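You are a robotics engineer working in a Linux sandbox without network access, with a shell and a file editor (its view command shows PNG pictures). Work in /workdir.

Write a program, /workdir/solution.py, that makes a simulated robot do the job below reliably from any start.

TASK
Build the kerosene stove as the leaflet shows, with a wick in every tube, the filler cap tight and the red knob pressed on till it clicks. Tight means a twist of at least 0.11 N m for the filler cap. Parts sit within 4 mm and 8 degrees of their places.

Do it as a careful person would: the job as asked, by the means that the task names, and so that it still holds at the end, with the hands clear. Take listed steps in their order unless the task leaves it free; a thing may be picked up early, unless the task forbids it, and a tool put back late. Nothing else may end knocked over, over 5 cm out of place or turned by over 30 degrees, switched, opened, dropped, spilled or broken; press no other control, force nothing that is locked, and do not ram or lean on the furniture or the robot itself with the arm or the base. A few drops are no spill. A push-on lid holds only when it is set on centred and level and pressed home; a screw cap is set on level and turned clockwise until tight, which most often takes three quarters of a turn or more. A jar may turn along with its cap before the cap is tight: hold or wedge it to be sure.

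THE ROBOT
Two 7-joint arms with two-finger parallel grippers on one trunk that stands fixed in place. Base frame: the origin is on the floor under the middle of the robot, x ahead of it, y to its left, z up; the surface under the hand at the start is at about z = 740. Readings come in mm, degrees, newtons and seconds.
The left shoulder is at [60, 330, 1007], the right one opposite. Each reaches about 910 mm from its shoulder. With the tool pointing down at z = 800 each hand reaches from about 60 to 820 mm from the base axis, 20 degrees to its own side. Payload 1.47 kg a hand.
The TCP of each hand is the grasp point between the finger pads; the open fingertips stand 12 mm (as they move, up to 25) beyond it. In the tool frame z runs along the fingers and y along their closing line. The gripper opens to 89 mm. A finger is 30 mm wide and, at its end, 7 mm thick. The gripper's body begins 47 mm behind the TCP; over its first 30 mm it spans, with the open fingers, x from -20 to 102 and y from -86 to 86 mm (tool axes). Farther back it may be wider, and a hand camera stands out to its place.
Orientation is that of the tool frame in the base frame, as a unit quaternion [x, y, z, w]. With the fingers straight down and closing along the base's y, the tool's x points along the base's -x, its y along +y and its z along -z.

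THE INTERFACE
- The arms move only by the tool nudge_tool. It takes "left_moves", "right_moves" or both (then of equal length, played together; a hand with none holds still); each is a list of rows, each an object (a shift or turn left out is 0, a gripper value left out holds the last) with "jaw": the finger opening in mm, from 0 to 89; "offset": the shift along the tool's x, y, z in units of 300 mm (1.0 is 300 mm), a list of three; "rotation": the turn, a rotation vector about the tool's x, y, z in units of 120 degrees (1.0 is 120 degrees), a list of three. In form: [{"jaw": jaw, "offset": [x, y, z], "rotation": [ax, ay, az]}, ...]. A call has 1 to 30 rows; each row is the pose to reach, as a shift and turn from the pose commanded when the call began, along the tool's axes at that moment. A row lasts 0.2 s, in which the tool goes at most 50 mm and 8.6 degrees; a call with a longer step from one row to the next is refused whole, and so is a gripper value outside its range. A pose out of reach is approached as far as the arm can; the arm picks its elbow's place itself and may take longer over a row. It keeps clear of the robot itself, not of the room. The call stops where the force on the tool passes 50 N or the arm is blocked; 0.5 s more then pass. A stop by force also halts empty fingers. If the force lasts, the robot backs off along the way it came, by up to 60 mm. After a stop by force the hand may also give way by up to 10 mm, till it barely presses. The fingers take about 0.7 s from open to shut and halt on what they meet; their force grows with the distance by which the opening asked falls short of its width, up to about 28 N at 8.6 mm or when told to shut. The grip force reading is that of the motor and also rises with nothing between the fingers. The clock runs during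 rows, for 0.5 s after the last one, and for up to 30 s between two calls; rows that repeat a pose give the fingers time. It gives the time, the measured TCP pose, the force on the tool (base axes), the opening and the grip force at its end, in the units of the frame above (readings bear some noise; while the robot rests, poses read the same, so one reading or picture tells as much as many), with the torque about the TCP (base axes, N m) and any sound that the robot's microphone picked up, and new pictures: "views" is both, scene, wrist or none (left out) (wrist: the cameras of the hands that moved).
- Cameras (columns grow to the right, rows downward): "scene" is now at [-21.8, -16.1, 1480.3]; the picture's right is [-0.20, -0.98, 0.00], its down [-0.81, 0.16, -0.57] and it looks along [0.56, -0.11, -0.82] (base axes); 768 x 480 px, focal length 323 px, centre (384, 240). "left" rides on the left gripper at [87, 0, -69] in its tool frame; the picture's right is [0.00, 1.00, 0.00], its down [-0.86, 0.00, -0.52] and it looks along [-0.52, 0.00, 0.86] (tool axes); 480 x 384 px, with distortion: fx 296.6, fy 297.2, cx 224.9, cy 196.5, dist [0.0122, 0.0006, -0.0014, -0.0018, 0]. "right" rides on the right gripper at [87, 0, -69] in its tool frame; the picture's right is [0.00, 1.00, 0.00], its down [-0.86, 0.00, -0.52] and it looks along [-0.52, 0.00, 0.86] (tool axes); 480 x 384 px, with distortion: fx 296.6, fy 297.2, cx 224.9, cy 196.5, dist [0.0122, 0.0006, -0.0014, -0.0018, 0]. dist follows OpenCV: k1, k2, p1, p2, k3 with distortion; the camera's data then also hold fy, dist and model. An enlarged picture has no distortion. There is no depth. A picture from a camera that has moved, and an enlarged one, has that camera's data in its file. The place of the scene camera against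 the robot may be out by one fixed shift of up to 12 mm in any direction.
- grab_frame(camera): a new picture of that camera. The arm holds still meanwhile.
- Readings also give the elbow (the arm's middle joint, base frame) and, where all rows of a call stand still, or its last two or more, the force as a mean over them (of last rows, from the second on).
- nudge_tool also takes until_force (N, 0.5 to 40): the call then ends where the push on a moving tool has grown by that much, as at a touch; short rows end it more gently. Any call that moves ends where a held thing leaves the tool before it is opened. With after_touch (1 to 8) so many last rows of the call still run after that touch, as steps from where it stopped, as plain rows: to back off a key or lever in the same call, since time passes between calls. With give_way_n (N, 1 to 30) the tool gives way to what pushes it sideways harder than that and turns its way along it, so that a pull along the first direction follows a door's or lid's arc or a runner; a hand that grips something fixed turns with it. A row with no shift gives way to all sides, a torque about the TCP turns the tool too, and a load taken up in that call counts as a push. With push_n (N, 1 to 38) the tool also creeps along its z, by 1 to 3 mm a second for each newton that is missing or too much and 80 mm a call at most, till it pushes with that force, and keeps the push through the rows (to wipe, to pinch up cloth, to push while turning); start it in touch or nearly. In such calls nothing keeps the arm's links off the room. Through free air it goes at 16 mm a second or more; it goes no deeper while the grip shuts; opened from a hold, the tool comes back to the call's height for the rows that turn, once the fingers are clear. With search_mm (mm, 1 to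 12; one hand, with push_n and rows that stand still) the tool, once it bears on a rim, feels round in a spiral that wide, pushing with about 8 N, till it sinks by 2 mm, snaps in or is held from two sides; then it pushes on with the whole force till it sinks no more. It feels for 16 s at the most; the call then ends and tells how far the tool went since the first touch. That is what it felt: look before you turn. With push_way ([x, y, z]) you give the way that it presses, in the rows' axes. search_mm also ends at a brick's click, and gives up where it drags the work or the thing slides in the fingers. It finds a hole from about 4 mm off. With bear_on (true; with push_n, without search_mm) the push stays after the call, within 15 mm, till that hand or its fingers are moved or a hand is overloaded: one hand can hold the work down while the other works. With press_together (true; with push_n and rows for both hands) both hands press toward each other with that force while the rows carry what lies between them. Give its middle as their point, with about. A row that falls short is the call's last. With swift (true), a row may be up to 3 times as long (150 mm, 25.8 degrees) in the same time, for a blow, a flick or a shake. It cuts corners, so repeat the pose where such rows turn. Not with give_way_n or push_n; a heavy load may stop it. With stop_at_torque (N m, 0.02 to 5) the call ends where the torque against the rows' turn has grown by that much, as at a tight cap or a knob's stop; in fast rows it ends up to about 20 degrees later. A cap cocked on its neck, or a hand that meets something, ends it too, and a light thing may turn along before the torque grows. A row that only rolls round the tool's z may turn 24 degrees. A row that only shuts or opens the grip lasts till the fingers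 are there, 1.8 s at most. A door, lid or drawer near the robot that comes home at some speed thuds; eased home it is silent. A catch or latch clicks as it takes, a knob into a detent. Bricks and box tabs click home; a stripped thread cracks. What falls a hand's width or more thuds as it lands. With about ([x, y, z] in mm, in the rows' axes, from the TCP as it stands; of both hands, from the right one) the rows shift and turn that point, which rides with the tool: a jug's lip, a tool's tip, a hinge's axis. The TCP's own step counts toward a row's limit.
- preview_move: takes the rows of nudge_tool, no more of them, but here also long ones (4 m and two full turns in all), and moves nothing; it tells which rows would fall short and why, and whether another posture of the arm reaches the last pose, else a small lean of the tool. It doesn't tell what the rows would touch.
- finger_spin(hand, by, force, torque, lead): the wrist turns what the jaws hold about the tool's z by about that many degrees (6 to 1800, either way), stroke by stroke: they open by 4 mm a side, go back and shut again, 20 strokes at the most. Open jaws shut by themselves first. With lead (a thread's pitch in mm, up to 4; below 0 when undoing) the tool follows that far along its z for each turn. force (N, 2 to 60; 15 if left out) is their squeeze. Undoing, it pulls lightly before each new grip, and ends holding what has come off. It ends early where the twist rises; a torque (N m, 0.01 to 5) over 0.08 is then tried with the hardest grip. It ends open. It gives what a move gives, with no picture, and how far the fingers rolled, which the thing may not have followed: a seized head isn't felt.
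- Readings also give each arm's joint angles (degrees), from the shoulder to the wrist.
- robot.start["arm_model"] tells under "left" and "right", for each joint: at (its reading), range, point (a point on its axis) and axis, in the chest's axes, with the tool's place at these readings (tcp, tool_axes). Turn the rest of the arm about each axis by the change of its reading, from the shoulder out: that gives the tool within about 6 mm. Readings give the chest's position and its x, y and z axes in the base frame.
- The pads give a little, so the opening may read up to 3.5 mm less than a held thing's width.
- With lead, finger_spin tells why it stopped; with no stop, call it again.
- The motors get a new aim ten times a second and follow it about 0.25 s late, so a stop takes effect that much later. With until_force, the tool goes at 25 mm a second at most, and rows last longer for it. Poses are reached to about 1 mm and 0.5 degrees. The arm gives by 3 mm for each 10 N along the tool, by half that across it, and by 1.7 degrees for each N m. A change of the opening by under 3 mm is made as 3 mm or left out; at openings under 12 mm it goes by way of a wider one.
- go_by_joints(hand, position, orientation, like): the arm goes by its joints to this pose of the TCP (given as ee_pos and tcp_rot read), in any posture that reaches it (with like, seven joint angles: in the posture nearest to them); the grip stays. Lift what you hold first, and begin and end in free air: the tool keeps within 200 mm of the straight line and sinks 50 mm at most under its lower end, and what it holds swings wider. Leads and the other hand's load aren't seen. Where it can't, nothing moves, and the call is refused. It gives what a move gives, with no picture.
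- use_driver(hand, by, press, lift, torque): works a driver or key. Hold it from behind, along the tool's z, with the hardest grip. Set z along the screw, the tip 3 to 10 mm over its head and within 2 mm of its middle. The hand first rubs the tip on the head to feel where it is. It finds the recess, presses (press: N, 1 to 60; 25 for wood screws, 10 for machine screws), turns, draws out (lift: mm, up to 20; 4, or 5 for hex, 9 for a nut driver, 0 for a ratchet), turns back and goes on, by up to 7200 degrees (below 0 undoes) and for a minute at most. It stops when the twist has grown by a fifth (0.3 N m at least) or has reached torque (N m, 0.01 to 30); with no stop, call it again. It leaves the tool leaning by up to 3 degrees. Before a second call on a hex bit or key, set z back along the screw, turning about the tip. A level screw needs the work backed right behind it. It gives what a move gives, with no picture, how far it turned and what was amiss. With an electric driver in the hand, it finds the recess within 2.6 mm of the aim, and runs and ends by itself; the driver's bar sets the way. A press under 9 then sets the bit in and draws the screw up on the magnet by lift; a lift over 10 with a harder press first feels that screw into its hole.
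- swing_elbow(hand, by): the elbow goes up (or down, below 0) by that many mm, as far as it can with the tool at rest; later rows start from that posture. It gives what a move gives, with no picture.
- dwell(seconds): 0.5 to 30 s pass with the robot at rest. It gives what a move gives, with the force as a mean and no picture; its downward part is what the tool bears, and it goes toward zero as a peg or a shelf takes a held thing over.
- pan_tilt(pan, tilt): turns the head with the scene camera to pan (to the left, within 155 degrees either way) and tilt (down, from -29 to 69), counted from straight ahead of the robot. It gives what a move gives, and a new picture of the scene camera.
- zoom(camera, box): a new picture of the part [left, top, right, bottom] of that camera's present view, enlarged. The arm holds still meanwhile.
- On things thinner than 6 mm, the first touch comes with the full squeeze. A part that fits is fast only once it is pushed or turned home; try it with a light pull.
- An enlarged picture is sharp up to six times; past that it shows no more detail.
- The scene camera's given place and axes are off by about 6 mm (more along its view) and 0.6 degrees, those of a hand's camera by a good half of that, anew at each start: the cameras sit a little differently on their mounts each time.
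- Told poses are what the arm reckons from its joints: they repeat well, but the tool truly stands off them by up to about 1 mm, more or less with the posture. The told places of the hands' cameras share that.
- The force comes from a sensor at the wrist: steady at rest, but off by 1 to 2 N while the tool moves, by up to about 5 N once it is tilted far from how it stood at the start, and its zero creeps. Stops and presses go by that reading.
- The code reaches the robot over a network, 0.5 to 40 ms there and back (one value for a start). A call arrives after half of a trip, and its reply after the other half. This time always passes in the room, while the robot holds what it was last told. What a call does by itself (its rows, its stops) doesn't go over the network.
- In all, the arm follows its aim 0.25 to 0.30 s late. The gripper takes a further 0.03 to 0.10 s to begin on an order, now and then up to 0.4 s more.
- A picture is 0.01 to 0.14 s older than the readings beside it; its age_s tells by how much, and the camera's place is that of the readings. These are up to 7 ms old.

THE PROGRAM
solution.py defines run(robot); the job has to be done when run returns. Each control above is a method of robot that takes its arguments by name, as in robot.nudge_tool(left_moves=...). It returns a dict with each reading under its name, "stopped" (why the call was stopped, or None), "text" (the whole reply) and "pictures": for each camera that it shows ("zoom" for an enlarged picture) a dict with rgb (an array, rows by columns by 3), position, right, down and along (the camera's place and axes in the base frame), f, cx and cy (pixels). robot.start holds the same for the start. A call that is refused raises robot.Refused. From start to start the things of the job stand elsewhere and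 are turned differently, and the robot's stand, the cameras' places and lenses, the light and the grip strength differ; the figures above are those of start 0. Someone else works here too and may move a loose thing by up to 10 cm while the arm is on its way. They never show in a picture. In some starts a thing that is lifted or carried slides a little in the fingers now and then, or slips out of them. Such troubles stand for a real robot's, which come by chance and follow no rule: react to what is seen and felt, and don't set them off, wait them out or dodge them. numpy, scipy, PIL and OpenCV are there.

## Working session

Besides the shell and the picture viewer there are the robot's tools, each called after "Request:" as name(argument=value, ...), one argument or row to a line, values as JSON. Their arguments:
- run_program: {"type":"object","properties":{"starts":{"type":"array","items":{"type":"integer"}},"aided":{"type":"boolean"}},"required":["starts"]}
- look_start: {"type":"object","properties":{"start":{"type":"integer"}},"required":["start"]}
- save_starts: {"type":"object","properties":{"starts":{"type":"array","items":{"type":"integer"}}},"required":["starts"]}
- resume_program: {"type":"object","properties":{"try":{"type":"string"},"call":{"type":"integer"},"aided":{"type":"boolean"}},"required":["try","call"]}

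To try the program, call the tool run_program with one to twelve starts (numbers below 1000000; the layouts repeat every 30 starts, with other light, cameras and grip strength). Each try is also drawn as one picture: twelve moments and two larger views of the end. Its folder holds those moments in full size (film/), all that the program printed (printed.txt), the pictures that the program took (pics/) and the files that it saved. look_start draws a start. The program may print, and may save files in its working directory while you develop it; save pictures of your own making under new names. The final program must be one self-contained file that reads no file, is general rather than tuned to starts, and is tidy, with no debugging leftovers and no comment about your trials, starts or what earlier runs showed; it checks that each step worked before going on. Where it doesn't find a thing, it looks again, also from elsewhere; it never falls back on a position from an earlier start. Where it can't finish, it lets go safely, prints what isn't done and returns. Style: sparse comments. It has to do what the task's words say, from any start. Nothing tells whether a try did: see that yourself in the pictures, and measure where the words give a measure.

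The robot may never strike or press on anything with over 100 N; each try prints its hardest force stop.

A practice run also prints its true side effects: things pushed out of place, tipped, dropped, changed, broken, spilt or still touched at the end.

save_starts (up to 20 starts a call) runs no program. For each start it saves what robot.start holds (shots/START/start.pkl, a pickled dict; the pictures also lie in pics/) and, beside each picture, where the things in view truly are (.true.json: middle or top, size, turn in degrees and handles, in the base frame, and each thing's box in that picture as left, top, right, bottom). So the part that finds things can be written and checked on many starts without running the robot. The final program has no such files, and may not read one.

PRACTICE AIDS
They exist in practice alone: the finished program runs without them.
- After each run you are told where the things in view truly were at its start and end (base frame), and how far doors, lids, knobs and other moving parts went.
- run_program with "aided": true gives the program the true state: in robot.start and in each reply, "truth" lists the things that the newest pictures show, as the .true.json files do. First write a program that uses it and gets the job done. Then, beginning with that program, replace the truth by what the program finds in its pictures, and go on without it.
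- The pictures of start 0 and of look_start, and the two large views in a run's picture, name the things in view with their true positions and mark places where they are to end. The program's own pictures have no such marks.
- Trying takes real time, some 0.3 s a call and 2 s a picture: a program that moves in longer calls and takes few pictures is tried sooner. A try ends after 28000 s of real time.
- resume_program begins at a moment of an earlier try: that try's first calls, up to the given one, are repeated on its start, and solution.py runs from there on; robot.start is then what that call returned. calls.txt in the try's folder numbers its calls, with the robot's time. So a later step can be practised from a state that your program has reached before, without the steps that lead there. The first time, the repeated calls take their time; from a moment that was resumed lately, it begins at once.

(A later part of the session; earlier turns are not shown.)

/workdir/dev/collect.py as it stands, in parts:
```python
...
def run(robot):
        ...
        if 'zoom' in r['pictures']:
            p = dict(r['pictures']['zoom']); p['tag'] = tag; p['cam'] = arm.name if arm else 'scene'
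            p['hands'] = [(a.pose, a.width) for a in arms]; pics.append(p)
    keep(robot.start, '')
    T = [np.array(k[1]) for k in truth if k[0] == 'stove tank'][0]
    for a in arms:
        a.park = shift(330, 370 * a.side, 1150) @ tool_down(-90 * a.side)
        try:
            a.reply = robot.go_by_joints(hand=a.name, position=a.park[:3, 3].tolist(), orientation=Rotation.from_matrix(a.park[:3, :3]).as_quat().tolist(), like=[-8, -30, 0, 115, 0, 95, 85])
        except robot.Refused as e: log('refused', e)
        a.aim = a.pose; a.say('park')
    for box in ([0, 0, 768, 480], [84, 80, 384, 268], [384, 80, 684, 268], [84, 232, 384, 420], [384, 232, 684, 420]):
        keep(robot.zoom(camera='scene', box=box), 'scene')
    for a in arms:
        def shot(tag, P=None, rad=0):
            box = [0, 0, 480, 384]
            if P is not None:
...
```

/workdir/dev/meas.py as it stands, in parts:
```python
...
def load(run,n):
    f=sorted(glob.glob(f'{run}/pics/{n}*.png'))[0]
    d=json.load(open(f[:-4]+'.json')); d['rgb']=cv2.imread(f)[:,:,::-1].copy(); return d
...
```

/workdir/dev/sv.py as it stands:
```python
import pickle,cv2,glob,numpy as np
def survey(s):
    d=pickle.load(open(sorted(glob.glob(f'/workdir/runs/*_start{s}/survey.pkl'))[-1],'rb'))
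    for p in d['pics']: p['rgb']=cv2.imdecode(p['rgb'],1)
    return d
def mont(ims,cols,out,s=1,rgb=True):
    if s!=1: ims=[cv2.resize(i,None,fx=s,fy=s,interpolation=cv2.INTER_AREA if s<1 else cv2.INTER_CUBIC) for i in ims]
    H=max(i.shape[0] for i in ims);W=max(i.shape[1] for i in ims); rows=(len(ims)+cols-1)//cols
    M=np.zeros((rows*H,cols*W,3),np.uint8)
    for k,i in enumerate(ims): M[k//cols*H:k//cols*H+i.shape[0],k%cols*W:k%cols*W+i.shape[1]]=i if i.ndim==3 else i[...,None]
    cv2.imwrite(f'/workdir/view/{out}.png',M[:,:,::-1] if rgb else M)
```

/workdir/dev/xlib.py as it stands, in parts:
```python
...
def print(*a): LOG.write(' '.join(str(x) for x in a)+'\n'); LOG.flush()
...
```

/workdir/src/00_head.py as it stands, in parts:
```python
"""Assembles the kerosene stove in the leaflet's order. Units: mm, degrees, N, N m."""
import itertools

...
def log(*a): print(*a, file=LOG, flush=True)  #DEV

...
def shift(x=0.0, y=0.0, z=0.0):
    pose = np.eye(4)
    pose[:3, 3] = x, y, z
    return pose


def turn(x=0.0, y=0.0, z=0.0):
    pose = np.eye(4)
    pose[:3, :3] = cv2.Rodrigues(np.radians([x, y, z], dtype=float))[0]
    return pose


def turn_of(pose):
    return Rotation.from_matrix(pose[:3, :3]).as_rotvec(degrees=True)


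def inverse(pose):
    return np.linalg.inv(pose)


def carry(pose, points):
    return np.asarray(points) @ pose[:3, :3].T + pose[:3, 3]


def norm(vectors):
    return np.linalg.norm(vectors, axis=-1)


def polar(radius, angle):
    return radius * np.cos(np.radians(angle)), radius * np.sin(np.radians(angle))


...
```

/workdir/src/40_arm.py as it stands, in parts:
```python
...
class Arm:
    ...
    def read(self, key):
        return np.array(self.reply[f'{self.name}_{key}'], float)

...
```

View /workdir/view/a.png

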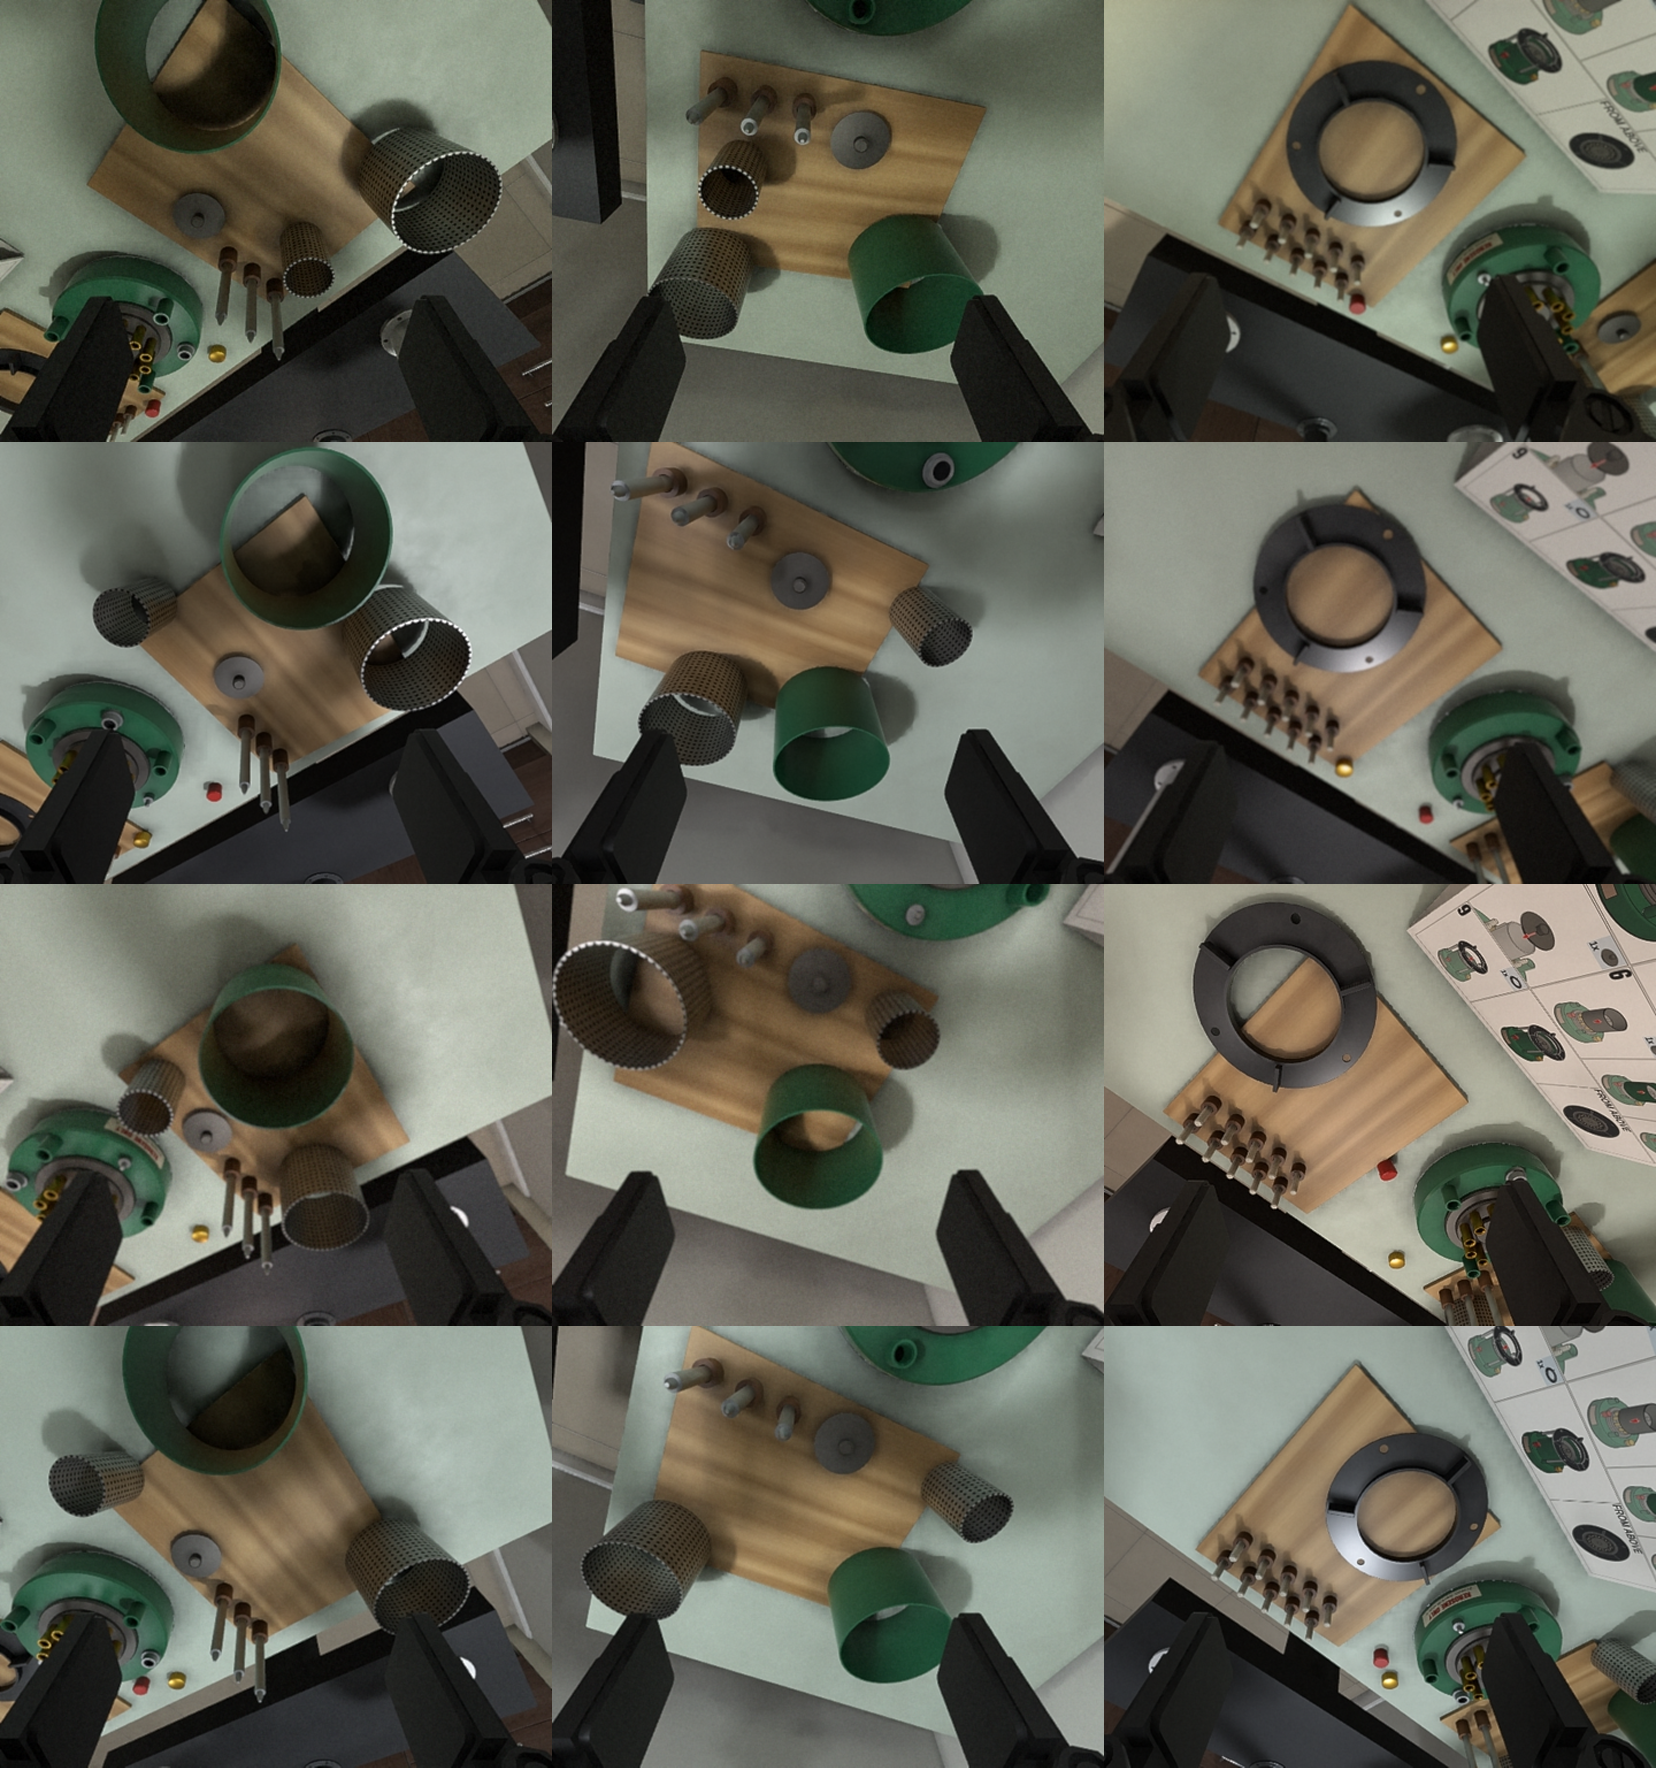

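```bash
cd /workdir; python3 -c "
import pickle; d=pickle.load(open('dev/tank.pkl','rb')); print({k:round(float(v),2) for k,v in d.items()})"; sed -n 40,70p dev/m_parts.py | cut -c1-250
python3 - <<'EOF'
import sys; sys.path.insert(0,'dev')
from sv import *
d=survey(31); mont([d['pics'][1]['rgb'],d['pics'][13]['rgb'],survey(35)['pics'][1]['rgb'],survey(35)['pics'][9]['rgb']],2,'a')
EOF
```

```text
{'x': 475.79, 'y': 61.59, 'z': 740.0, 'yaw': -170.97, 'Rt': 43.93, 'to': 6.71, 'ti': 5.55, 'tc': 2.06, 'z3': 78.95, 'r3': 26.46, 'z2': 71.02, 'r2': 53.07, 'z1': 63.08, 'r1': 68.31, 'z0': 51.89, 'r0': 111.22, 'Rs': 94.03, 'sz': 83.61, 'so': 10.12, 'si': 7.64, 'Rn': 93.9, 'an': 120.02, 'nz': 70.92, 'no': 10.81, 'ni': 7.87, 'nz0': 60.93, 'nr0': 13.97, 'Rp': 93.8, 'pz': 65.08, 'pr': 8.01, 'qz': 76.08, 'qr': 2.0, 'qs': 3.48, 'full': 1.0, 'e0': 3.3, 'e1': 2.04, 'e2': -0.49, 'e3': 0.07, 'e4': -0.01, 'e5': -0.22}
fit(L('088 091 093'),0,d,m,'x y dz dr kr cz cr'.split(),widths=(12,8,6,4,3,2),draw=[0],prior={'x':(463,.3),'y':(-140,.3)}); keep()
def m(d,O): return [circ(0,0,d['H'],d['ro'],120),circ(0,0,d['H'],d['ri'],120),circ(0,0,0,d['ri'],120)],[(0,0,d['ro'],d['ri'],0,d['H'])]
print('shield')
d=dict(x=493,y=-308,z=749,yaw=0,H=115,ro=73.5,ri=71,**ER)
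fit(L('102 105 107'),0,d,m,'x y H ro ri'.split(),widths=(3,3,2,2),draw=[1]); keep()
cv2.imwrite('view/fit.png',np.vstack([np.hstack(out[:2]),np.hstack(out[2:])]))
```

View /workdir/view/a.png

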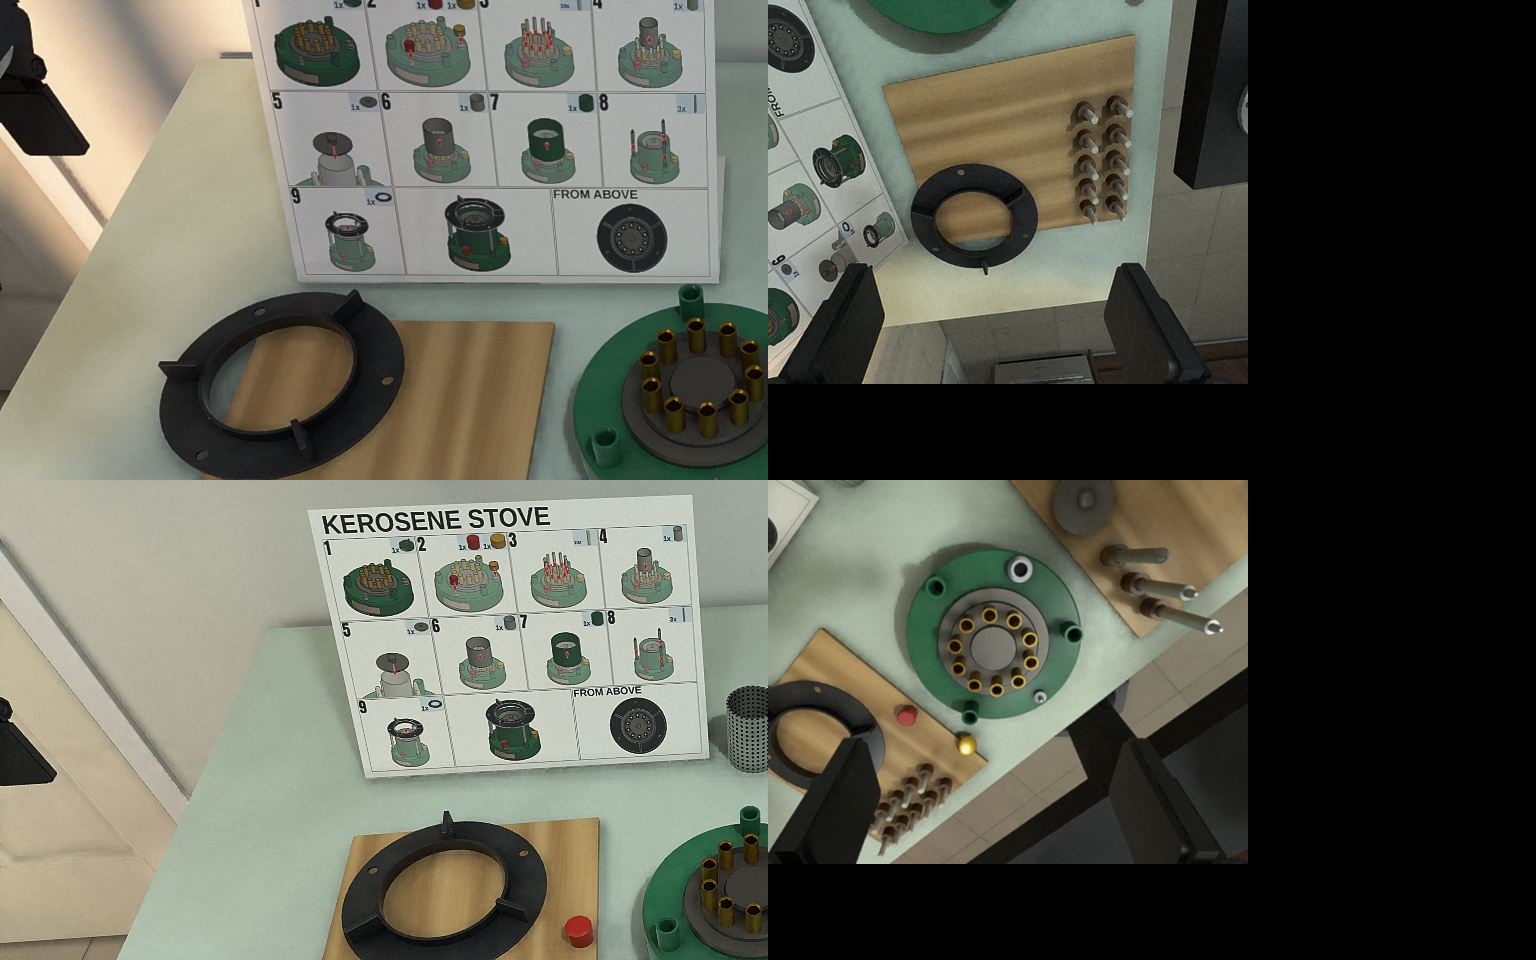

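```bash
cd /workdir/src
cat > 10_shapes.py <<'EOF'

# ---------------------------------------------------------------- shapes

def circle(x, y, radius, z, count):
    angle = (np.arange(count) + 0.5) * 2 * np.pi / count
    cos, sin = np.cos(angle), np.sin(angle)
    return np.stack([x + radius * cos, y + radius * sin, z + 0 * cos], 1), np.stack([-sin, cos, 0 * cos], 1)


def segment(start, end, count):
    start, way = np.array(start, float), np.subtract(end, start)
    return start + np.outer((np.arange(count) + 0.5) / count, way), np.tile(way / norm(way), (count, 1))


class Shape:
    """Upright tubes (x, y, radius, bore, bottom, top) and the edges that show in a picture:
    rims (x, y, radius, z), the sides of walls (x, y, radius, bottom, top) and lines (start, end)."""

    def __init__(self, tubes=(), rims=(), walls=(), lines=()):
        self.tubes, self.rims, self.walls, self.lines = list(tubes), list(rims), list(walls), list(lines)

    def __add__(self, other):
        return Shape(self.tubes + other.tubes, self.rims + other.rims, self.walls + other.walls,
                     self.lines + other.lines)

    def around(self, radius, angles):
        """Copies of a round shape on a circle."""
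        spots = [polar(radius, angle) for angle in angles]
        return Shape(*([spot + row[2:] for spot in spots for row in rows]
                       for rows in (self.tubes, self.rims, self.walls)))

    def edges(self, eye, spacing):
        """Points and tangents of the edges that the shape does not hide from the eye."""
        def count(length, least):
            return int(np.clip(length / spacing, least, 90))

        curves = [circle(x, y, r, z, count(2 * np.pi * r, 8)) for x, y, r, z in self.rims]
        curves += [segment(a, b, count(norm(np.subtract(a, b)), 1)) for a, b in self.lines]
        for x, y, r, bottom, top in self.walls:
            toward = np.degrees(np.arctan2(eye[1] - y, eye[0] - x))
            half = np.degrees(np.arccos(min(1, r / np.hypot(eye[0] - x, eye[1] - y))))
            for dx, dy in (polar(r, toward + half), polar(r, toward - half)):
                curves.append(segment((x + dx, y + dy, bottom), (x + dx, y + dy, top), count(top - bottom, 2)))
        points, tangents = (np.vstack(rows) for rows in zip(*curves))
        shown = ~self.hides(points, eye)
        return points[shown], tangents[shown]

    def hides(self, points, eye, grow=-0.2):
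        if not self.tubes:
            return np.zeros(len(points), bool)
        x, y, radius, bore, bottom, top = np.array(self.tubes, float).T
        ray = eye - points
        length = norm(ray)[:, None]
        dx, dy, dz = (ray / length + 1e-9).T[..., None]
        px, py, pz = points[:, :1] - x, points[:, 1:2] - y, points[:, 2:]
        low, high = np.sort([(bottom - grow - pz) / dz, (top + grow - pz) / dz], 0)
        low, high = np.maximum(low, 0), np.minimum(high, length)
        a, b, c = dx * dx + dy * dy, px * dx + py * dy, px * px + py * py

        def inside(r):
            root = np.sqrt(np.maximum(b * b - a * (c - r * r), 0))
            return np.maximum(np.minimum((root - b) / a, high) - np.maximum((-root - b) / a, low), 0)

        return (inside(radius + grow) - inside(np.maximum(bore - grow, 0)) * (bore > 0) > 0.3).any(1)

    def distance(self, points):
        x, y, radius, bore, bottom, top = np.array(self.tubes, float).T
        off = np.hypot(points[:, :1] - x, points[:, 1:2] - y)
        across = np.maximum(off - radius, np.where(bore > 0, bore - off, -np.inf))
        along = np.maximum(bottom - points[:, 2:], points[:, 2:] - top)
        return np.where((across > 0) & (along > 0), np.hypot(across, along), np.maximum(across, along)).min(1)

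    @functools.cached_property
    def cloud(self):
        """Points on the surface, for keeping clear of it."""
        rings = [segment(a, b, int(norm(np.subtract(a, b)) / 6) + 1)[0] for a, b in self.lines]
        for x, y, radius, bore, bottom, top in self.tubes:
            profile = [(r, top) for r in np.arange(radius, bore - 0.1, -9)] + [(bore, top)]
            profile += [(radius, z) for z in np.arange(top - 12, bottom, -12)]
            rings += [circle(x, y, r, z, int(np.clip(2.5 * r, 1, 20 + 0.8 * r)))[0] for r, z in profile]
        return np.vstack(rings)


def tube(radius, bottom, top, bore=0.0, rims=(), wall=None):
    return Shape([(0, 0, radius, bore, bottom, top)], [(0, 0) + rim for rim in rims],
                 [(0, 0, radius) + wall] if wall else [])


def sleeve(radius, height, wall):
    bore = radius - wall
    return tube(radius, 0, height, bore, [(radius, height), (bore, height), (radius, 0), (bore, 0)], (0, height))


def fins(angles):
    shape = Shape()
    for angle in angles:
        corners = carry(turn(z=angle), [[67, -3, 26], [104, -3, 26], [104, 3, 26], [67, 3, 26]])
        shape += Shape(lines=zip(corners, np.roll(corners, 1, 0)))
        for radius in range(70, 103, 4):
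            shape += tube(2.8, 0, 26).around(radius, [angle])
    return shape


WICK_CIRCLE, RIM_CIRCLE = 44.0, 94.0
TUBE_ANGLES, SOCKET_ANGLES, NECK_ANGLE = range(0, 360, 36), (60, 180, 300), 120

TANK = (tube(110.5, 0, 52, rims=[(111.2, 52)]) + tube(107, 52, 55) + tube(68.3, 55, 63, rims=[(68.3, 63)])
        + tube(53, 63, 71, rims=[(53.1, 71)]) + tube(26.5, 71, 79, rims=[(26.5, 79)])
        + tube(7.8, 71, 100, 6.0, [(7.7, 100), (5.6, 99)], (74, 98)).around(WICK_CIRCLE, TUBE_ANGLES)
        + tube(11, 55, 84, 8, [(10.9, 84), (7.6, 83.3)], (62, 82)).around(RIM_CIRCLE, SOCKET_ANGLES)
        + (tube(10.8, 61, 71, 7.9, [(10.8, 71), (7.9, 71)]) + tube(14, 55, 61, rims=[(14, 61)])
           ).around(RIM_CIRCLE, [NECK_ANGLE])
        + (tube(8, 55, 65, rims=[(8, 65)], wall=(57, 64)) + tube(3.5, 65, 75, wall=(66, 73))).around(RIM_CIRCLE, [0]))
KNOB = tube(13.7, 0, 21, rims=[(13.7, 21), (13.2, 0)], wall=(2, 20))
CAP = tube(15, 0, 15.5, rims=[(14.8, 15.5), (15, 0)], wall=(1, 14))
WICK = tube(5, 0, 53, rims=[(4.9, 53), (4.9, 1)], wall=(2, 52))
WICK_HOLDER = tube(11.2, 0, 18.4, rims=[(11.2, 18.4), (11.2, 0)], wall=(1, 17))
LEG = tube(7, 0, 125, rims=[(7, 125), (6.9, 1)], wall=(2, 124)) + tube(3, 125, 136)
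LEG_HOLDER = tube(13.2, 0, 30, rims=[(13.2, 30), (13.2, 0)], wall=(1, 29))
INNER, OUTER, SHIELD = sleeve(31.5, 85, 2.5), sleeve(58, 100, 2.5), sleeve(73.5, 115, 2.3)
SPREADER = tube(35, 8, 10.4, rims=[(35, 10.4)]) + tube(26, 0, 8) + tube(8.8, 10.4, 25, 0, [(8.6, 25)], (12, 24))
RING = (tube(108, 0, 2.5, 62, [(108, 2), (62, 0)]) + tube(66, 2.5, 15, 62, [(66, 15), (62, 15)])
        + Shape(rims=[polar(RIM_CIRCLE, a) + (5, 2.5) for a in (0, 120, 240)]) + fins((60, 180, 300)))


def fingertip(width):
    """How far the fingertips stand beyond the TCP."""
    return np.sqrt(55 ** 2 - (width / 2 - 10) ** 2) - 30.7


@functools.lru_cache(maxsize=256)
def hand_boxes(width):
    """The hand as boxes in the tool frame: their middles and half sizes."""
    tip, inner = fingertip(width), width / 2
    knuckle = 56 + width / 3
    finger = [(15.7, inner, inner + 6.5, tip - 40, tip), (8, inner, inner + 13, tip - 45, tip - 7),
              (12, inner, inner + 22, tip - 53, tip - 38), (19, 0, knuckle - 14, tip - 64, tip - 48),
              (19, 0, knuckle, tip - 95, tip - 58)]
    boxes = [(-x, x, side * y0, side * y1, z0, z1) for x, y0, y1, z0, z1 in finger for side in (1, -1)]
    boxes += [(-37, 37, -52, 52, -170, -56), (-57, -30, -25, 25, -125, -78), (72, 111, -15, 15, -104, -61),
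              (30, 95, -10, 10, -135, -90), (-52, 52, -52, 52, -300, -150)]
    bounds = np.array(boxes, float).reshape(-1, 3, 2)
    return bounds.mean(2), np.abs(bounds[..., 1] - bounds[..., 0]) / 2


def hand_hides(pose, width, points, eye):
    middle, half = hand_boxes(round(width))
    local, eye = carry(inverse(pose), points), carry(inverse(pose), eye)
    apart = (np.abs(eye - middle) > half + 12).any(1)
    middle, half = middle[apart], half[apart] + 0.5
    ray = (eye - local + 1e-9)[:, None]
    near, far = np.sort([(middle - half - local[:, None]) / ray, (middle + half - local[:, None]) / ray], 0)
    return (np.minimum(far.min(2), 1) - np.maximum(near.max(2), 0) > 0.01).any(1)

EOF
sed -i 's/^import itertools/import functools/' 00_head.py
cat > 20_vision.py <<'EOF'

# ---------------------------------------------------------------- pictures

class Camera:
    def __init__(self, name, doubt):
        self.name, self.doubt = name, np.array(doubt, float)
        self.error = np.eye(4)
        self.white = None


class View:
    """An undistorted picture, its camera and where the hands stood."""

    def __init__(self, picture, camera, hands):
        self.camera, self.hands = camera, hands
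        self.image = np.sqrt(picture['rgb'].astype(np.float32) / 255)
        self.size = np.array(self.image.shape[1::-1])
        self.f, self.centre = picture['f'], np.array([picture['cx'], picture['cy']]) - 0.5
        self.told = shift(*picture['position'])
        axes = np.column_stack([picture['right'], picture['down'], picture['along']])
        self.told[:3, :3] = Rotation.from_matrix(axes).as_matrix()
        self.maps = {}

    @property
    def pose(self):
        return self.told @ self.camera.error

    @property
    def eye(self):
        return self.pose[:3, 3]

    def project(self, points):
        local = carry(inverse(self.pose), points)
        return local[..., :2] / np.maximum(local[..., 2:], 1) * self.f + self.centre

    def covers(self, pixels, margin=3):
        return ((pixels > margin) & (pixels < self.size - 1 - margin)).all(-1)

    def scale(self, point):
        """Pixels per mm."""
        return self.f / max(carry(inverse(self.pose), point)[2], 30)

    def hands_hide(self, points):
        return np.any([hand_hides(pose, width, points, self.eye) for pose, width in self.hands], 0)

    def blurred(self, sigma):
        if sigma not in self.maps:
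            self.maps[sigma] = cv2.GaussianBlur(self.image, (0, 0), sigma)
        return self.maps[sigma]

    def grain(self, tolerance):
        """Edge direction as a doubled angle, near length 1 within that many pixels of a clear edge."""
        sigma = 2 ** (max(0, round(2 * np.log2(max(tolerance, 0.1) / 1.5))) / 2)
        if ('grain', sigma) not in self.maps:
            smooth = cv2.GaussianBlur(self.image, (0, 0), sigma)
            gx, gy = (cv2.Sobel(smooth, cv2.CV_32F, *way, scale=sigma / 8) for way in ((1, 0), (0, 1)))
            xx, yy, xy = (gx * gx).sum(2), (gy * gy).sum(2), (gx * gy).sum(2)
            floor = 0.012 ** 2 + 2 * np.median((xx + yy)[::4, ::4])
            self.maps['grain', sigma] = np.dstack([xx - yy, 2 * xy]) / (xx + yy + floor)[..., None]
        return self.maps['grain', sigma]

    def tones(self, sigma=1.5):
        """Redness, yellowness and lightness against the table's top, in logarithms."""
        logs = 2 * np.log(self.blurred(sigma) + 0.03)
        tones = np.dstack([logs[..., 0] - logs[..., 1], logs[..., 1] - logs[..., 2], logs.max(2)])
        return tones if self.camera.white is None else tones - self.camera.white


def sample(image, pixels):
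    """Values of a map at a (rows, columns, 2) array of pixels; 0 outside it."""
    pixels = np.asarray(pixels, np.float32)
    return np.concatenate([cv2.remap(image, pixels[i:i + 30000], None, cv2.INTER_LINEAR)
                           for i in range(0, len(pixels), 30000)])


def agreement(grain, pixels, tangents):
    """From -1 to 1: how well the picture's edges run along the tangents."""
    tx, ty = tangents[..., 0], tangents[..., 1]
    found = sample(grain, pixels)
    return (found[..., 0] * (ty * ty - tx * tx) - found[..., 1] * 2 * tx * ty) / (tx * tx + ty * ty + 1e-12)


def motion(change):
    return shift(*change[:3]) @ turn(*change[3:])


class Outline:
    """A shape's visible edge points in a view and how they follow small motions about given axes."""

    def __init__(self, view, shape, pose, axes, others, spacing=4.0):
        self.view, eye = view, view.eye
        self.scale = view.scale(axes[:3, 3])
        points, tangents = shape.edges(carry(inverse(pose), eye), spacing / self.scale)
        points, tangents = carry(pose, points), tangents @ pose[:3, :3].T
        shown = view.covers(view.project(points))
        shown[shown] = ~view.hands_hide(points[shown])
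        for other in others:
            shown[shown] = ~other.hides(points[shown], eye)
        self.points, self.pixels = points[shown], view.project(points[shown])
        self.count = len(self.points)
        self.tangents = view.project(self.points + 0.1 * tangents[shown]) - self.pixels
        self.normals = self.tangents[:, ::-1] * [1, -1] / (norm(self.tangents)[:, None] + 1e-12)
        self.flow = self.flow_about(axes)

    def flow_about(self, axes):
        ways, arm = axes[:3, :3].T, self.points - axes[:3, 3]
        moves = [way + 0 * arm for way in ways] + [np.cross(np.radians(way), arm) for way in ways]
        return np.stack([self.view.project(self.points + 0.01 * move) - self.pixels for move in moves], 2) * 100

    def support(self, changes, tolerance):
        pixels = self.pixels + np.einsum('nij,mj->mni', self.flow, changes, optimize=True)
        return agreement(self.view.grain(tolerance), pixels, self.tangents.astype(np.float32)).sum(1)

    def offsets(self, width):
        """Distance along each normal to the likeliest edge, and a weight for it."""
        steps = np.arange(-width - 1, width + 1.1, 0.5)
        line = self.pixels[:, None] + steps[:, None] * self.normals[:, None]
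        along = 1.3 * self.normals[:, None, ::-1] * [1, -1]
        profile = sum(sample(self.view.blurred(0.8), line + k * along) for k in (-1, 0, 1)) / 3
        slope, steps = norm(profile[:, 2:] - profile[:, :-2]), steps[2:-2]
        before, here, after = slope[:, :-2], slope[:, 1:-1], slope[:, 2:]
        peaks = here * (here >= before) * (here >= after)
        best = (np.sqrt(peaks) * np.exp(-(steps / width) ** 2)).argmax(1)
        a, b, c, peak = (rows[np.arange(self.count), best] for rows in (before, here, after, peaks))
        offset = steps[best] + 0.5 * np.clip(0.5 * (a - c) / (a - 2 * b + c - 1e-9), -1, 1)
        return offset, (peak > 0.01) * peak / (peak + 0.03)


class Fit:
    """Finds a shape's pose in views. Motions count along and about the axes; doubt is their spread."""

    def __init__(self, shape, pose, axes, doubt, views, others=()):
        self.shape, self.start, self.axes, self.views, self.others = shape, pose, axes, views, others
        self.doubt = np.maximum(np.array(doubt, float), 1e-3)
        self.change = np.zeros(6)
        self.spread = self.doubt
        self.seen = 0

    @property
    def pose(self):
        return self.axes @ motion(self.change) @ inverse(self.axes) @ self.start

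    def outlines(self, spacing=4.0):
        axes = self.axes @ shift(*self.change[:3])
        outlines = [Outline(view, self.shape, self.pose, axes, self.others, spacing) for view in self.views]
        return [outline for outline in outlines if outline.count >= 6]

    def search(self, rounds=6, tries=500):
        """Narrows a cloud of guesses down on the best supported pose."""
        dice = np.random.default_rng(0)
        cover = np.diag(self.doubt ** 2)
        for _ in range(rounds):
            outlines = self.outlines(6.0)
            if not outlines:
                break
            changes = dice.multivariate_normal(np.zeros(6), cover, tries, method='eigh') * (np.arange(tries) > 0)[:, None]
            score = 0
            for outline in outlines:
                across = np.einsum('ni,nij->nj', outline.normals, outline.flow)
                stray = np.sqrt(np.mean((across @ cover * across).sum(1)))
                score = score + outline.support(changes, min(0.6 * stray, 12)) / np.sqrt(outline.count)
            score = score / sum(np.sqrt(outline.count) for outline in outlines)
            score -= 0.004 * (((self.change + changes) / self.doubt) ** 2).sum(1)
            best = changes[np.argsort(-score)[:tries // 25]]
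            self.change = self.change + best[:5].mean(0)
            cover = 0.8 * np.cov(best.T) + 0.2 * cover
        return self

    def refine(self, widths=(3, 2, 1.5, 1.5), calibrate=False):
        """Least squares on the nearest edges, with the cameras' mounting errors if asked."""
        cameras = list({view.camera.name: view.camera for view in self.views}.values()) if calibrate else []
        shared = 6 + 6 * len(cameras)
        for width in widths:
            outlines = self.outlines()
            rows, offsets, weights = [], [], []
            for i, outline in enumerate(outlines):
                row = np.zeros((outline.count, shared + 2 * len(outlines)))
                row[:, :6] = np.einsum('ni,nij->nj', outline.normals, outline.flow)
                if calibrate:
                    k = 6 + 6 * cameras.index(outline.view.camera)
                    row[:, k:k + 6] = -np.einsum('ni,nij->nj', outline.normals, outline.flow_about(outline.view.pose))
                row[:, shared + 2 * i:shared + 2 * i + 2] = outline.normals * outline.scale
                offset, weight = outline.offsets(width)
                rows.append(row), offsets.append(offset), weights.append(weight)
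            if not outlines:
                break
            rows, offsets, weights = np.vstack(rows), np.concatenate(offsets), np.concatenate(weights)
            so_far = np.concatenate([self.change] + [np.r_[c.error[:3, 3], turn_of(c.error)] for c in cameras]
                                    + [np.zeros(2 * len(outlines))])
            prior = np.concatenate([self.doubt] + [c.doubt for c in cameras] + [np.full(2 * len(outlines), 0.15)]) ** -2
            step = np.zeros(len(prior))
            for _ in range(5):
                robust = weights / (1 + ((offsets - rows @ step) / (width / 3)) ** 2)
                normal = rows.T * robust @ rows + np.diag(prior)
                step = np.linalg.solve(normal, rows.T @ (robust * offsets) - prior * so_far)
            self.change = self.change + step[:6]
            self.spread = np.sqrt(np.diag(np.linalg.inv(normal))[:6])
            for i, camera in enumerate(cameras):
                camera.error = camera.error @ motion(step[6 + 6 * i:12 + 6 * i])
        return self

    def quality(self):
        """Near 0 for a wrong pose, toward 1 for a right one."""
        outlines = self.outlines()
        self.seen = sum(outline.count for outline in outlines)
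        support = sum(outline.support(np.zeros((1, 6)), 1.5)[0] for outline in outlines)
        return support / (self.seen + 10)

EOF
cat > ../dev/off.py <<'EOF'
import sys,glob,time; sys.path.insert(0,'/workdir/dev')
from sv import *
__name__0=__name__; __name__='offline'
for f in sorted(glob.glob('/workdir/src/[0-9]*.py')): exec(compile(open(f).read(),f,'exec'))
__name__=__name__0
def load(s):
    d=survey(s)
    cams={n:Camera(n,[8,8,10,.6,.6,.6] if n=='scene' else [2.5,2.5,3,.35,.35,.35]) for n in ('scene','left','right')}
    vs=[]
    for p in d['pics']:
        v=View(p,cams[p['cam']],p['hands']); v.tag=p['tag']; v.rgb=p['rgb']; vs.append(v)
    return vs,d['truth'],cams
def draw(fit,v,z=2,pad=20,size=None):
    o=Outline(v,fit.shape,fit.pose,fit.axes,fit.others,3)
    if not o.count: return np.zeros((10,10,3),np.uint8)
    lo=np.maximum(o.pixels.min(0)-pad,0).astype(int); hi=np.minimum(o.pixels.max(0)+pad,v.size).astype(int)
    if size: z=size/max(hi-lo)
    im=cv2.resize((v.image[lo[1]:hi[1],lo[0]:hi[0]]**1.5*255).astype(np.uint8),None,fx=z,fy=z,interpolation=cv2.INTER_CUBIC)
    for q in o.pixels: cv2.circle(im,tuple(np.round((q-lo+.5)*z-.5).astype(int).tolist()),1 if z>2.5 else 0,(255,0,255),-1)
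    return im
EOF
cd ..; cat > dev/t1.py <<'EOF'
exec(open('/workdir/dev/off.py').read())
out={}
for s in range(30,42):
    vs,tr,cams=load(s); t=[t for t in tr if t['name']=='stove tank'][0]
    T=shift(t['centre'][0],t['centre'][1],740)@turn(z=t['yaw']-90)
    t0=time.time(); res=[]
    for v in vs:
        if v.tag=='tankz' or v is vs[0]:
            f=Fit(TANK,T,T@shift(z=80),[6,6,2,.3,.3,1],[v]).search().refine(); res.append((f.change[[0,1,5]].round(1).tolist(),round(f.quality(),2)))
    t1=time.time()
    f=Fit(TANK,T,T@shift(z=80),[6,6,0,0,0,1],[v for v in vs if v.tag=='tankz']).refine((8,6,4,3,2,1.5),True)
    print(s,f.change,round(f.quality(),2),[r[1] for r in res],round(t1-t0,1),round(time.time()-t1,1),[(np.r_[c.error[:3,3],turn_of(c.error)].round(1)) for c in cams.values()][1:])
    if s==33: mont([draw(f,v,size=600) for v in f.views],3,'a')
EOF
python3 dev/t1.py
```

```text
30 [-0.78  0.37  0.   -0.    0.   -0.24] 0.77 [np.float32(0.59), np.float32(0.78), np.float32(0.79), np.float32(0.76), np.float32(0.77), np.float32(0.79), np.float32(0.72)] 1.8 0.8 [array([ 1.3,  2.4, -4.4, -0.4,  0.2, -0.2]), array([-2.7, -1.8,  5.6, -0. , -0.1,  0.2])]
31 [-0.56 -0.18  0.    0.    0.    0.  ] 0.77 [np.float32(0.56), np.float32(0.79), np.float32(0.8), np.float32(0.78), np.float32(0.8), np.float32(0.78), np.float32(0.76)] 1.7 0.9 [array([-0.2, -4.4, -1. ,  0. , -0.1,  0.2]), array([ 1.1, -0.9,  0.1, -0.1,  0.4,  0. ])]
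32 [-0.93  0.58  0.   -0.    0.    0.39] 0.79 [np.float32(0.52), np.float32(0.78), np.float32(0.81), np.float32(0.78), np.float32(0.81), np.float32(0.79), np.float32(0.77)] 1.7 0.8 [array([ 0.2, -0.2,  4.1, -0.2,  0.3,  0.2]), array([ 0.9,  0.4,  5.8, -0.5,  0.1, -0.2])]
33 [ 1.63  0.52  0.    0.   -0.   -0.19] 0.76 [np.float32(0.61), np.float32(0.75), np.float32(0.79), np.float32(0.77), np.float32(0.8), np.float32(0.78), np.float32(0.76)] 1.8 0.8 [array([-1.5, -3.4, -0.2, -0. , -0.1, -0.2]), array([-3.1,  0.1,  1.5, -0. ,  0.3, -0.3])]
34 [ 0.52  0.19 -0.    0.   -0.    0.2 ] 0.78 [np.float32(0.49), np.float32(0.78), np.float32(0.8), np.float32(0.81), np.float32(0.79), np.float32(0.76), np.float32(0.77)] 1.5 0.7 [array([-1.4,  1.1,  3.9, -0.1, -0.1, -0.1]), array([-3.3,  1. ,  1. ,  0.2, -0. ,  0.2])]
35 [ 0.21 -0.93 -0.   -0.    0.    0.02] 0.78 [np.float32(0.61), np.float32(0.78), np.float32(0.81), np.float32(0.79), np.float32(0.82), np.float32(0.79), np.float32(0.77)] 1.6 0.8 [array([-1. , -2.4,  3.6, -0.5, -0. , -0.1]), array([ 1.9, -1.6, -1.8,  0. ,  0.1, -0.2])]
36 [-0.68 -1.39  0.   -0.   -0.    0.23] 0.73 [np.float32(0.1), np.float32(0.8), np.float32(0.8), np.float32(0.79), np.float32(0.77), np.float32(0.78), np.float32(0.68)] 1.6 0.8 [array([-1.9, -2.3, -0.1, -0.2,  0.3, -0.5]), array([-0.9, -1.3,  3.8,  0. ,  0.2, -0.2])]
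37 [-0.8  -0.42  0.   -0.    0.    0.16] 0.78 [np.float32(0.54), np.float32(0.8), np.float32(0.84), np.float32(0.8), np.float32(0.8), np.float32(0.75), np.float32(0.73)] 1.6 0.7 [array([ 1.5, -1.6, -0.8,  0.1,  0.2,  0. ]), array([ 0.1, -0.5,  4.4, -0.5,  0.5,  0.1])]
38 [-2.07  0.27  0.   -0.    0.    0.19] 0.78 [np.float32(0.52), np.float32(0.81), np.float32(0.81), np.float32(0.8), np.float32(0.8), np.float32(0.77), np.float32(0.76)] 1.6 0.8 [array([ 1.1, -1.1, -2.7, -0.4,  0.1, -0. ]), array([ 0.2,  0.1,  4.7, -0.2,  0.2,  0.1])]
39 [-0.34  0.59 -0.    0.    0.    0.04] 0.77 [np.float32(0.45), np.float32(0.77), np.float32(0.82), np.float32(0.74), np.float32(0.76), np.float32(0.83), np.float32(0.71)] 1.6 0.7 [array([-1.9,  2.1,  5.1, -0. , -0.1, -0.2]), array([ 4.9,  0.4,  7.8, -0.1, -0.4,  0.1])]
40 [-0.35 -1.5   0.   -0.    0.    0.48] 0.79 [np.float32(0.66), np.float32(0.79), np.float32(0.84), np.float32(0.8), np.float32(0.81), np.float32(0.79), np.float32(0.76)] 1.5 0.7 [array([ 0.4, -1.4, -1.7, -0.2, -0.1, -0.1]), array([ 0.9, -3.6, -1.9, -0.4,  0.1,  0.1])]
41 [ 1.07 -0.28  0.   -0.   -0.   -0.01] 0.77 [np.float32(0.49), np.float32(0.8), np.float32(0.77), np.float32(0.77), np.float32(0.76), np.float32(0.78), np.float32(0.73)] 1.5 0.8 [array([ 0.7, -1.5, 10.4,  0.1,  0.1,  0.1]), array([-2.8, -1.7, -0.7,  0.1,  0.3, -0. ])]
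```

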